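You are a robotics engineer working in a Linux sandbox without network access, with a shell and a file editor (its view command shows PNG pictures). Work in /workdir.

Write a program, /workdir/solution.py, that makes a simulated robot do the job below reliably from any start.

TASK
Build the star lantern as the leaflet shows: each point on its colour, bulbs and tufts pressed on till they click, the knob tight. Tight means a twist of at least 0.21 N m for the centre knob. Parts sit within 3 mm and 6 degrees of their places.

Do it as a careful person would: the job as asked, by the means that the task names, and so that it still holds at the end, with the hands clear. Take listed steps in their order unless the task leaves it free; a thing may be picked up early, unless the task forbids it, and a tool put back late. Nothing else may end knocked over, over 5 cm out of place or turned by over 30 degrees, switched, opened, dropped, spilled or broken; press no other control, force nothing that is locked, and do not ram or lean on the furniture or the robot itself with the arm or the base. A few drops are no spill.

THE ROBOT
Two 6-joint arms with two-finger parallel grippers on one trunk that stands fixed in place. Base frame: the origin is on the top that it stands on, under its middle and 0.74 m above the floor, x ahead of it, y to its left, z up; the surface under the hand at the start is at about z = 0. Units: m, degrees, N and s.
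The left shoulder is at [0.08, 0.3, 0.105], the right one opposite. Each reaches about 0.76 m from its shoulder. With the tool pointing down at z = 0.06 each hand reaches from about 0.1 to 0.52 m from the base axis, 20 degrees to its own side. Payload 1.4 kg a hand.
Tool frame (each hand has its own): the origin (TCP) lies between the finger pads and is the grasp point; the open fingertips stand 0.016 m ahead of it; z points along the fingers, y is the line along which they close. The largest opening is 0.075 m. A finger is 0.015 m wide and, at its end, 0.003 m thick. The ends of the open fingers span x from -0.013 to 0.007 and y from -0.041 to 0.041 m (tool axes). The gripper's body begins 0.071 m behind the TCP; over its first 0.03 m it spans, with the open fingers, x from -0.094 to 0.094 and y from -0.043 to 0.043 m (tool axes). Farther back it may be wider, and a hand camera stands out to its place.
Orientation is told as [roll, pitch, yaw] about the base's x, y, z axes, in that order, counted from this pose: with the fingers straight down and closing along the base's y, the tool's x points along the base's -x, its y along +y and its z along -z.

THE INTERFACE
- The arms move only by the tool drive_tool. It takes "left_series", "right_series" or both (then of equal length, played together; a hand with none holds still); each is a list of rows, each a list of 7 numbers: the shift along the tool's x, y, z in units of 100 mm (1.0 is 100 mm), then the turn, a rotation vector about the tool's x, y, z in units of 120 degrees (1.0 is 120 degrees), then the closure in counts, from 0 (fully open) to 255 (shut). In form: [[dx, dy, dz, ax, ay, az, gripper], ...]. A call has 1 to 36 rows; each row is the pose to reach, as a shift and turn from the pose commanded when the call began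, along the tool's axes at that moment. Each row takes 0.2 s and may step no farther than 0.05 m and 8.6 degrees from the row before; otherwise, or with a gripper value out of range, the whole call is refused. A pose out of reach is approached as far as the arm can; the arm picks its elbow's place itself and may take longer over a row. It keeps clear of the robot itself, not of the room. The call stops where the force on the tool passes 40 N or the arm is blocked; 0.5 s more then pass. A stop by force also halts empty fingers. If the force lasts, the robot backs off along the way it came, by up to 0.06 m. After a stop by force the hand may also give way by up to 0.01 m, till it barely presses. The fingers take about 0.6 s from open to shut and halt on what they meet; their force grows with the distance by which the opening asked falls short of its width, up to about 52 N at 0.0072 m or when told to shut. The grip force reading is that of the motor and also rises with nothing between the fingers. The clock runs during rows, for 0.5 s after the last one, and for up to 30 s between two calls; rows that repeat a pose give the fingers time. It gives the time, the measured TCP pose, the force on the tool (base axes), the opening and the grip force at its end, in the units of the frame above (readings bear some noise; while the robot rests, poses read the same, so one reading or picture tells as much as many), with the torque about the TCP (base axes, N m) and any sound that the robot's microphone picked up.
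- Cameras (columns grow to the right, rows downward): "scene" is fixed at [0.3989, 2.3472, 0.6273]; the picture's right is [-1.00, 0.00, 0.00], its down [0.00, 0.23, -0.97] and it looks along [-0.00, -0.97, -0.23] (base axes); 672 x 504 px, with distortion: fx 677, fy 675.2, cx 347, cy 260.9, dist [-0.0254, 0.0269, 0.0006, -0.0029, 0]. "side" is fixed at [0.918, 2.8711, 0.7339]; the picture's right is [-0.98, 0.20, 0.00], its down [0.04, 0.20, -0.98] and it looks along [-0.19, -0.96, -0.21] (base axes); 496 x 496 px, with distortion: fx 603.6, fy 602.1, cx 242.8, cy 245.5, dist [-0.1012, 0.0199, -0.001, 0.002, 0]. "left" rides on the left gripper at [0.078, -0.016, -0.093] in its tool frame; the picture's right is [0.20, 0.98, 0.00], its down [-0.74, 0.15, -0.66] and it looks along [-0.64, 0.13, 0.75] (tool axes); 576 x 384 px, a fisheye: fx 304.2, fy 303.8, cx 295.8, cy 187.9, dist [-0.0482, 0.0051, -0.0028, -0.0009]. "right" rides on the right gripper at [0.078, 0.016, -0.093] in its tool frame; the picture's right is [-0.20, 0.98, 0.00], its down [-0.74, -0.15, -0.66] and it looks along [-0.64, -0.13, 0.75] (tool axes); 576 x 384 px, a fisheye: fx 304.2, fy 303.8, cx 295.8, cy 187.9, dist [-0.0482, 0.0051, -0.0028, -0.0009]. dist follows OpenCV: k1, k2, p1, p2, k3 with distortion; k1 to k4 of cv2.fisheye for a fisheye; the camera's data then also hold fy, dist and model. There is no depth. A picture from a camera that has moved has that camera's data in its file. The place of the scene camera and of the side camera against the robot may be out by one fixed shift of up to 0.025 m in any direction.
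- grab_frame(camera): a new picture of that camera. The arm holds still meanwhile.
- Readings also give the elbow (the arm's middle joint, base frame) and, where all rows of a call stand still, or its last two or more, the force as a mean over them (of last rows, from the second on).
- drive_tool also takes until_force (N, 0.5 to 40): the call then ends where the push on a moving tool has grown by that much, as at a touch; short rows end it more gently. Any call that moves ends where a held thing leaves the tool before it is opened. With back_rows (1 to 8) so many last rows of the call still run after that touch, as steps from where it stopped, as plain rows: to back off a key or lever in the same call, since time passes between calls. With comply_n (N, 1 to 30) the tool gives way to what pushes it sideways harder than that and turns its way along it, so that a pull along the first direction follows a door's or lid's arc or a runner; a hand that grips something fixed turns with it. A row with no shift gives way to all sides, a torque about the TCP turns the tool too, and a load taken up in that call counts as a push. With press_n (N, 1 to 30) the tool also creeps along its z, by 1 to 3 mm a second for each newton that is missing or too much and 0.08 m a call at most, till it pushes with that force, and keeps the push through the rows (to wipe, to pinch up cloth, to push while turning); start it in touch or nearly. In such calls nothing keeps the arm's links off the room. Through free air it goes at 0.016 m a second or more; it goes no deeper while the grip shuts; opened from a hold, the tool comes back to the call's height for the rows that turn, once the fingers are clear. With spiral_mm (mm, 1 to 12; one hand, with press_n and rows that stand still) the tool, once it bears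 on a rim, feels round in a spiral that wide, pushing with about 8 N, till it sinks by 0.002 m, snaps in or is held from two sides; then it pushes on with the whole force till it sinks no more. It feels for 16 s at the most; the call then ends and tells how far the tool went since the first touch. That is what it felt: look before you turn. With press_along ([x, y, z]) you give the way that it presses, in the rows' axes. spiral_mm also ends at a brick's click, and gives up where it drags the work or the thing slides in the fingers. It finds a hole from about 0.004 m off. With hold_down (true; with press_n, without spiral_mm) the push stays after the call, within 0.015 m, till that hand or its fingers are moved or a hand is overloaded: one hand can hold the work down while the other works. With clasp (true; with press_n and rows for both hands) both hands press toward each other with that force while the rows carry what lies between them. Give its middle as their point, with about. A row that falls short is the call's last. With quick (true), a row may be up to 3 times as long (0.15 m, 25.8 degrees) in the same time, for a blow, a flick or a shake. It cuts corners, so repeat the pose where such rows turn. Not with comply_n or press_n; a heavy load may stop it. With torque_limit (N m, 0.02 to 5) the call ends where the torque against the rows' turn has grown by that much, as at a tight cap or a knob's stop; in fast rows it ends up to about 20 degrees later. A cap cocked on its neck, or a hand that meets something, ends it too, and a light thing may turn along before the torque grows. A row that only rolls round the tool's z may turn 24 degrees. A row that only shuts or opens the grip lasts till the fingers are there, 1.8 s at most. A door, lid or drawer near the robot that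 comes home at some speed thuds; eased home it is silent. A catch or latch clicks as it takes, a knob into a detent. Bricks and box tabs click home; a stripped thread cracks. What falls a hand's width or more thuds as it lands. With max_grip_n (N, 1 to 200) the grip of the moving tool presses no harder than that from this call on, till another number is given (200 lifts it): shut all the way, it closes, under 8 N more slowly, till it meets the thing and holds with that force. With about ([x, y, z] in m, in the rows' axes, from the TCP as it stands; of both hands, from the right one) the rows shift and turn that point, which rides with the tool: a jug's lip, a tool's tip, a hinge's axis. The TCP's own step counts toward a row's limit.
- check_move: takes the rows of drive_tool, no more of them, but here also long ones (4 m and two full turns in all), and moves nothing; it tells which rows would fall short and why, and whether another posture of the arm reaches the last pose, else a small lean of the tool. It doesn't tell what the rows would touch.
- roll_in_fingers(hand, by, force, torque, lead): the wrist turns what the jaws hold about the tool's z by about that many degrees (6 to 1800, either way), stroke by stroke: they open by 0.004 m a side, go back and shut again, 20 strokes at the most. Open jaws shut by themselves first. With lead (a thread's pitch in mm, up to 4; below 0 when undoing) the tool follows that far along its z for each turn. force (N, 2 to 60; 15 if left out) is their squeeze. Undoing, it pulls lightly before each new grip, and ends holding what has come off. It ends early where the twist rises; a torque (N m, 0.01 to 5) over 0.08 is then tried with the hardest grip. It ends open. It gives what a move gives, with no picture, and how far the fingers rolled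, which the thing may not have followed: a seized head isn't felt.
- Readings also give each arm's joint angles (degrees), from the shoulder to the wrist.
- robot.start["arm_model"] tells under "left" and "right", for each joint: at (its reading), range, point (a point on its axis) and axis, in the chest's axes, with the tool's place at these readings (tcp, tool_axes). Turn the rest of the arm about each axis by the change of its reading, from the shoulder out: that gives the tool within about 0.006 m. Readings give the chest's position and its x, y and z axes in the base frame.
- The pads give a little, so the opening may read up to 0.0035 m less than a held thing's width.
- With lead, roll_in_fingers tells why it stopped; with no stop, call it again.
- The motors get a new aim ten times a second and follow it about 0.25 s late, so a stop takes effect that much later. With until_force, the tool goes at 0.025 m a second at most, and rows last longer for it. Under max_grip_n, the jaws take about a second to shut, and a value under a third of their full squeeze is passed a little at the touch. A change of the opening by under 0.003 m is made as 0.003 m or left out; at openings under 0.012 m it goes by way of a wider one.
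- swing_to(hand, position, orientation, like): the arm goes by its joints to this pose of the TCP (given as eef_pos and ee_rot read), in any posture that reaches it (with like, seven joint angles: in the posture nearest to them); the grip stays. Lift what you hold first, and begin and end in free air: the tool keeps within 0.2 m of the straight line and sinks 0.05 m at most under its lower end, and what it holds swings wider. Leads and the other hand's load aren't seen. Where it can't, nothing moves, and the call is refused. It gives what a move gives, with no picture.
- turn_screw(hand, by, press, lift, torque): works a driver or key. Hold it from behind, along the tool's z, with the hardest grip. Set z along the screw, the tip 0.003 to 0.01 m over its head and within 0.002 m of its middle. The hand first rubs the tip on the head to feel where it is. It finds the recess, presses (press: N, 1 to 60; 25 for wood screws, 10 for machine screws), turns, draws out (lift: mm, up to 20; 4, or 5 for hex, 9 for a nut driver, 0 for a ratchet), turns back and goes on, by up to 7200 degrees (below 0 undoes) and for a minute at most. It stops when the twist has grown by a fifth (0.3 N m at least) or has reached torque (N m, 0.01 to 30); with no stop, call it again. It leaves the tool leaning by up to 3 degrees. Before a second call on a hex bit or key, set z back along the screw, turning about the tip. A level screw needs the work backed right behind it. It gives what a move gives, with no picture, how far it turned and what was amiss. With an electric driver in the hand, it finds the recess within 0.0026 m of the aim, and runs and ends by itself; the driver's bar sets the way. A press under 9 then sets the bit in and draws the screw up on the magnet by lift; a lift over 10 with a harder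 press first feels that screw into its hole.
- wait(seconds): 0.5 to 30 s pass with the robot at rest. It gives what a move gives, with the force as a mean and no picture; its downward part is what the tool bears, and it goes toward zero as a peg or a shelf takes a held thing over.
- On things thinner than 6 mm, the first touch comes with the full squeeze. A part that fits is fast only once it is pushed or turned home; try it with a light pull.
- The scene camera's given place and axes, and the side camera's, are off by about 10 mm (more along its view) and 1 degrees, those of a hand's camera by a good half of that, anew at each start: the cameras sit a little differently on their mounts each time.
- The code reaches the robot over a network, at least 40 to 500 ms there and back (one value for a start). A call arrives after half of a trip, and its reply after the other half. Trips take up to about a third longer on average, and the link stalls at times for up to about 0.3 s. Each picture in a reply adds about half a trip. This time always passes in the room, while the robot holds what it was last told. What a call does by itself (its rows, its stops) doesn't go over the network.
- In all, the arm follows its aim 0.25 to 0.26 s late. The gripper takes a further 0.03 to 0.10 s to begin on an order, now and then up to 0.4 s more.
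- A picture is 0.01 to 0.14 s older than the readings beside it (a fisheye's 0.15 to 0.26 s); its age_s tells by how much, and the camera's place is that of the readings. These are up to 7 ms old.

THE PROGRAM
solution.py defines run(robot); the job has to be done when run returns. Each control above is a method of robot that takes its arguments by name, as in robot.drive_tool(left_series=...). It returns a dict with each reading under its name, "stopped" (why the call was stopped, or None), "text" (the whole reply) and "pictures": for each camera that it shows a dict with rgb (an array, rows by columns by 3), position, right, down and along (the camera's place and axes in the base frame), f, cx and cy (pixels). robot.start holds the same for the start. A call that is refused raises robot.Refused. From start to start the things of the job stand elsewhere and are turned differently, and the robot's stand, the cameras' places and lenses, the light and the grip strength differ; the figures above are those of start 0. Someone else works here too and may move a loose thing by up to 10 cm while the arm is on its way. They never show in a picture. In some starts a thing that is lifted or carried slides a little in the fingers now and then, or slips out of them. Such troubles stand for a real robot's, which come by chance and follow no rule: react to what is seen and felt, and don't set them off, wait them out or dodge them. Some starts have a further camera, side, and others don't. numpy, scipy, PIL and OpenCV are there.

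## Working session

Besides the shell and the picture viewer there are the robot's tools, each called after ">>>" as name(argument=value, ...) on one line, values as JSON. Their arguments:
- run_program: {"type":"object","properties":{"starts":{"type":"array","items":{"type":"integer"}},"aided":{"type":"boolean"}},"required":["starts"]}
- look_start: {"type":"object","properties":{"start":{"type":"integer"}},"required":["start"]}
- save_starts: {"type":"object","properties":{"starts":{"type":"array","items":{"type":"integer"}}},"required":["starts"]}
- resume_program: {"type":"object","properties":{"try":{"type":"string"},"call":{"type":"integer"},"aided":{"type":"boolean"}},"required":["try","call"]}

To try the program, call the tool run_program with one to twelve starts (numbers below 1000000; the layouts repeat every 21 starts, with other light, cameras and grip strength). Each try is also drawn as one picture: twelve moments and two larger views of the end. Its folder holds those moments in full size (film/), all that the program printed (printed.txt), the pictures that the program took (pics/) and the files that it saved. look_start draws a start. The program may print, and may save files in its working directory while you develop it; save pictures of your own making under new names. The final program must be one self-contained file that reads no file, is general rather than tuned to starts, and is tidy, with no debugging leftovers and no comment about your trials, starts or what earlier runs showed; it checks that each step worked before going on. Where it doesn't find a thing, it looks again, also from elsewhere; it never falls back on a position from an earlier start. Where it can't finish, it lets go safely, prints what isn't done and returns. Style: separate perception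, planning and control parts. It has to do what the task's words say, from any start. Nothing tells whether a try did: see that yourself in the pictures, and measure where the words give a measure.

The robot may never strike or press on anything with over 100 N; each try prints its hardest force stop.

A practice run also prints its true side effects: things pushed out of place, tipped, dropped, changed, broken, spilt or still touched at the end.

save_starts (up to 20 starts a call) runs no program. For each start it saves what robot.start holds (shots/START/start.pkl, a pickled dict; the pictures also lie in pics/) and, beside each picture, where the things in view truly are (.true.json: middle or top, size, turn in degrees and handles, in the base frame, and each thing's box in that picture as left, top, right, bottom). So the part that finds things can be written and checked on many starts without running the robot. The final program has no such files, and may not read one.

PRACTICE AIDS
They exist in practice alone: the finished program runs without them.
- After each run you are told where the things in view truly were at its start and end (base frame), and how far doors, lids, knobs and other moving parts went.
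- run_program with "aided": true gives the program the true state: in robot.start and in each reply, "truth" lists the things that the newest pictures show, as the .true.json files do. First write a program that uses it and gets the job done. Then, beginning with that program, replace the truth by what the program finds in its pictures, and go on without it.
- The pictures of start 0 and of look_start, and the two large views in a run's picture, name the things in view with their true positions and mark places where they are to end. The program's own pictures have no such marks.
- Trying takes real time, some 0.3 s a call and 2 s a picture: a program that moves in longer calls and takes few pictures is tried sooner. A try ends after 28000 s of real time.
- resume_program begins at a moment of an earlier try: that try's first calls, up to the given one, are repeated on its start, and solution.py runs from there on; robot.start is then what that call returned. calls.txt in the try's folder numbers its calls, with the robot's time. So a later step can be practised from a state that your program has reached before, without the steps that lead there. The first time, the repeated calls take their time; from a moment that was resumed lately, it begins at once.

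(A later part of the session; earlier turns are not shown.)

>>> run_program(starts=[2,1,5,8], aided=true)

```text
start 2: the program ran to its end; ended at 265 s after 182 calls; force stops 0; side effects: none; picture: runs/006_start2/film.png
truly, at the start (base frame, m): star frame middle [0.475, 0.17, 0.039], turned -130.0 degrees; red star point middle [0.644, 0.362, 0.032], turned 40.0 degrees; yellow star point middle [0.36, -0.051, 0.032], turned -39.0 degrees; green star point middle [0.744, 0.295, 0.032], turned 54.0 degrees; blue star point middle [0.546, 0.474, 0.032], turned 44.0 degrees; white star point middle [0.299, -0.149, 0.032], turned -41.0 degrees; centre rosette middle [0.217, -0.249, 0.009], turned -120.0 degrees; lantern bulb middle [0.211, 0.133, 0.022], turned -159.0 degrees; lantern bulb middle [0.172, 0.118, 0.022], turned -159.0 degrees; lantern bulb middle [0.133, 0.103, 0.022], turned -159.0 degrees; lantern bulb middle [0.094, 0.087, 0.022], turned -159.0 degrees; lantern bulb middle [0.055, 0.072, 0.022], turned -159.0 degrees; tinsel tuft middle [0.272, 0.061, 0.014], turned -153.0 degrees; tinsel tuft middle [0.245, 0.004, 0.014], turned -136.0 degrees; tinsel tuft middle [0.193, -0.019, 0.014], turned -122.0 degrees; tinsel tuft middle [0.233, -0.064, 0.014], turned -99.0 degrees
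truly, at the end (base frame, m): star frame middle [0.475, 0.17, 0.039], turned -130.0 degrees; red star point middle [0.644, 0.362, 0.032], turned 40.0 degrees; yellow star point middle [0.36, -0.051, 0.032], turned -39.0 degrees; green star point middle [0.744, 0.295, 0.032], turned 54.0 degrees; blue star point middle [0.546, 0.474, 0.032], turned 44.0 degrees; white star point middle [0.299, -0.149, 0.032], turned -41.0 degrees; centre rosette middle [0.217, -0.249, 0.009], turned -120.0 degrees; lantern bulb middle [0.211, 0.133, 0.022], turned -159.0 degrees; lantern bulb middle [0.172, 0.118, 0.022], turned -159.0 degrees; lantern bulb middle [0.055, 0.072, 0.022], turned -159.0 degrees; tinsel tuft middle [0.272, 0.061, 0.014], turned -153.0 degrees; tinsel tuft middle [0.245, 0.004, 0.014], turned -136.0 degrees; tinsel tuft middle [0.193, -0.019, 0.014], turned -122.0 degrees; tinsel tuft middle [0.233, -0.064, 0.014], turned -99.0 degrees; tinsel tuft middle [0.186, -0.11, 0.014], turned -96.0 degrees; bulb block middle [0.133, 0.103, 0.008], turned -159.0 degrees
90

start 1: the program ran to its end; ended at 120 s after 68 calls; force stops 0; side effects: none; picture: runs/006_start1/film.png
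truly, at the start (base frame, m): star frame middle [0.51, -0.065, 0.039], turned -179.0 degrees; red star point middle [0.786, -0.045, 0.032], turned 0.0 degrees; yellow star point middle [0.284, -0.149, 0.032], turned -86.0 degrees; green star point middle [0.765, -0.179, 0.032], turned 1.0 degrees; blue star point middle [0.741, 0.077, 0.032], turned 0.0 degrees; white star point middle [0.179, -0.225, 0.032], turned -96.0 degrees; centre rosette middle [0.066, -0.129, 0.009], turned 170.0 degrees; lantern bulb middle [0.313, 0.097, 0.022], turned 158.0 degrees; lantern bulb middle [0.274, 0.113, 0.022], turned 158.0 degrees; lantern bulb middle [0.236, 0.129, 0.022], turned 158.0 degrees; lantern bulb middle [0.197, 0.145, 0.022], turned 158.0 degrees; tinsel tuft middle [0.298, 0.024, 0.014], turned -151.0 degrees; tinsel tuft middle [0.234, 0.016, 0.014], turned -176.0 degrees; tinsel tuft middle [0.153, 0.041, 0.014], turned 168.0 degrees; tinsel tuft middle [0.154, -0.052, 0.014], turned 166.0 degrees; centre knob middle [0.09, 0.152, 0.011], turned 149.0 degrees
truly, at the end (base frame, m): star frame middle [0.51, -0.065, 0.039], turned -179.0 degrees; red star point middle [0.786, -0.045, 0.032], turned 0.0 degrees; yellow star point middle [0.284, -0.149, 0.032], turned -86.0 degrees; green star point middle [0.765, -0.179, 0.032], turned 1.0 degrees; blue star point middle [0.741, 0.077, 0.032], turned 0.0 degrees; white star point middle [0.179, -0.225, 0.032], turned -96.0 degrees; centre rosette middle [0.066, -0.129, 0.009], turned 170.0 degrees; lantern bulb middle [0.313, 0.097, 0.022], turned 158.0 degrees; lantern bulb middle [0.274, 0.113, 0.022], turned 158.0 degrees; lantern bulb middle [0.236, 0.129, 0.022], turned 158.0 degrees; lantern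 bulb middle [0.197, 0.145, 0.022], turned 158.0 degrees; lantern bulb middle [0.158, 0.161, 0.022], turned 158.0 degrees; tinsel tuft middle [0.298, 0.024, 0.014], turned -151.0 degrees; tinsel tuft middle [0.234, 0.016, 0.014], turned -176.0 degrees; tinsel tuft middle [0.153, 0.041, 0.014], turned 168.0 degrees; tinsel tuft middle [0.154, -0.052, 0.014], turned 166.0 degrees
34

start 5: the program ran to its end; ended at 136 s after 91 calls; force stops 0; side effects: parol frame is still touched; picture: runs/006_start5/film.png
truly, at the start (base frame, m): star frame middle [0.36, 0.282, 0.039], turned -91.0 degrees; red star point middle [0.341, 0.603, 0.032], turned 78.0 degrees; yellow star point middle [0.466, 0.063, 0.032], turned -3.0 degrees; green star point middle [0.456, 0.603, 0.032], turned 98.0 degrees; blue star point middle [0.195, 0.527, 0.032], turned 103.0 degrees; white star point middle [0.518, -0.057, 0.032], turned 2.0 degrees; centre rosette middle [0.397, -0.169, 0.009], turned -98.0 degrees; lantern bulb middle [0.157, 0.079, 0.022], turned -109.0 degrees; lantern bulb middle [0.143, 0.04, 0.022], turned -109.0 degrees; lantern bulb middle [0.129, 0.0, 0.022], turned -109.0 degrees; lantern bulb middle [0.115, -0.04, 0.022], turned -109.0 degrees; tinsel tuft middle [0.264, 0.081, 0.014], turned -95.0 degrees; tinsel tuft middle [0.358, 0.092, 0.014], turned -112.0 degrees; tinsel tuft middle [0.387, -0.046, 0.014], turned -99.0 degrees; tinsel tuft middle [0.269, 0.033, 0.014], turned -87.0 degrees; tinsel tuft middle [0.216, -0.012, 0.014], turned -124.0 degrees
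truly, at the end (base frame, m): star frame middle [0.381, 0.287, 0.039], turned -76.0 degrees; red star point middle [0.341, 0.603, 0.032], turned 78.0 degrees; yellow star point middle [0.466, 0.063, 0.032], turned -3.0 degrees; green star point middle [0.456, 0.603, 0.032], turned 98.0 degrees; blue star point middle [0.195, 0.527, 0.032], turned 103.0 degrees; white star point middle [0.518, -0.057, 0.032], turned 2.0 degrees; centre rosette middle [0.397, -0.169, 0.009], turned -98.0 degrees; lantern bulb middle [0.157, 0.079, 0.022], turned -109.0 degrees; lantern bulb middle [0.143, 0.04, 0.022], turned -109.0 degrees; lantern bulb middle [0.129, 0.0, 0.022], turned -109.0 degrees; lantern bulb middle [0.115, -0.04, 0.022], turned -109.0 degrees; lantern bulb middle [0.102, -0.079, 0.022], turned -109.0 degrees; tinsel tuft middle [0.264, 0.081, 0.014], turned -95.0 degrees; tinsel tuft middle [0.358, 0.092, 0.014], turned -112.0 degrees; tinsel tuft middle [0.387, -0.046, 0.014], turned -99.0 degrees; tinsel tuft middle [0.269, 0.033, 0.014], turned -87.0 degrees
stopped stopped in row 15 (left hand): the arm was blocked (hand on something outside); the commanded pose is now the measured one

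start 8: the program ran to its end; ended at 329 s after 182 calls; force stops 0; side effects: none; picture: runs/006_start8/film.png
truly, at the start (base frame, m): star frame middle [0.442, 0.188, 0.039], turned -129.0 degrees; red star point middle [0.619, 0.359, 0.032], turned 48.0 degrees; yellow star point middle [0.375, -0.062, 0.032], turned -48.0 degrees; green star point middle [0.735, 0.283, 0.032], turned 38.0 degrees; blue star point middle [0.561, 0.456, 0.032], turned 49.0 degrees; white star point middle [0.349, -0.181, 0.032], turned -50.0 degrees; centre rosette middle [0.171, -0.242, 0.009], turned -115.0 degrees; lantern bulb middle [0.214, 0.123, 0.022], turned -135.0 degrees; lantern bulb middle [0.184, 0.093, 0.022], turned -135.0 degrees; lantern bulb middle [0.155, 0.063, 0.022], turned -135.0 degrees; lantern bulb middle [0.125, 0.034, 0.022], turned -135.0 degrees; lantern bulb middle [0.095, 0.004, 0.022], turned -135.0 degrees; tinsel tuft middle [0.27, 0.077, 0.014], turned -106.0 degrees; tinsel tuft middle [0.283, -0.01, 0.014], turned -127.0 degrees; tinsel tuft middle [0.222, -0.035, 0.014], turned -114.0 degrees; tinsel tuft middle [0.269, -0.084, 0.014], turned -169.0 degrees
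truly, at the end (base frame, m): star frame middle [0.442, 0.188, 0.039], turned -129.0 degrees; red star point middle [0.619, 0.359, 0.032], turned 48.0 degrees; yellow star point middle [0.375, -0.062, 0.032], turned -48.0 degrees; green star point middle [0.735, 0.283, 0.032], turned 38.0 degrees; blue star point middle [0.561, 0.456, 0.032], turned 49.0 degrees; white star point middle [0.349, -0.181, 0.032], turned -50.0 degrees; centre rosette middle [0.171, -0.242, 0.009], turned -115.0 degrees; lantern bulb middle [0.214, 0.123, 0.022], turned -135.0 degrees; lantern bulb middle [0.184, 0.093, 0.022], turned -135.0 degrees; lantern bulb middle [0.155, 0.063, 0.022], turned -135.0 degrees; lantern bulb middle [0.125, 0.034, 0.022], turned -135.0 degrees; lantern bulb middle [0.095, 0.004, 0.022], turned -135.0 degrees; tinsel tuft middle [0.27, 0.077, 0.014], turned -106.0 degrees; tinsel tuft middle [0.283, -0.01, 0.014], turned -127.0 degrees; tinsel tuft middle [0.222, -0.035, 0.014], turned -114.0 degrees; tinsel tuft middle [0.269, -0.084, 0.014], turned -169.0 degrees
90
```

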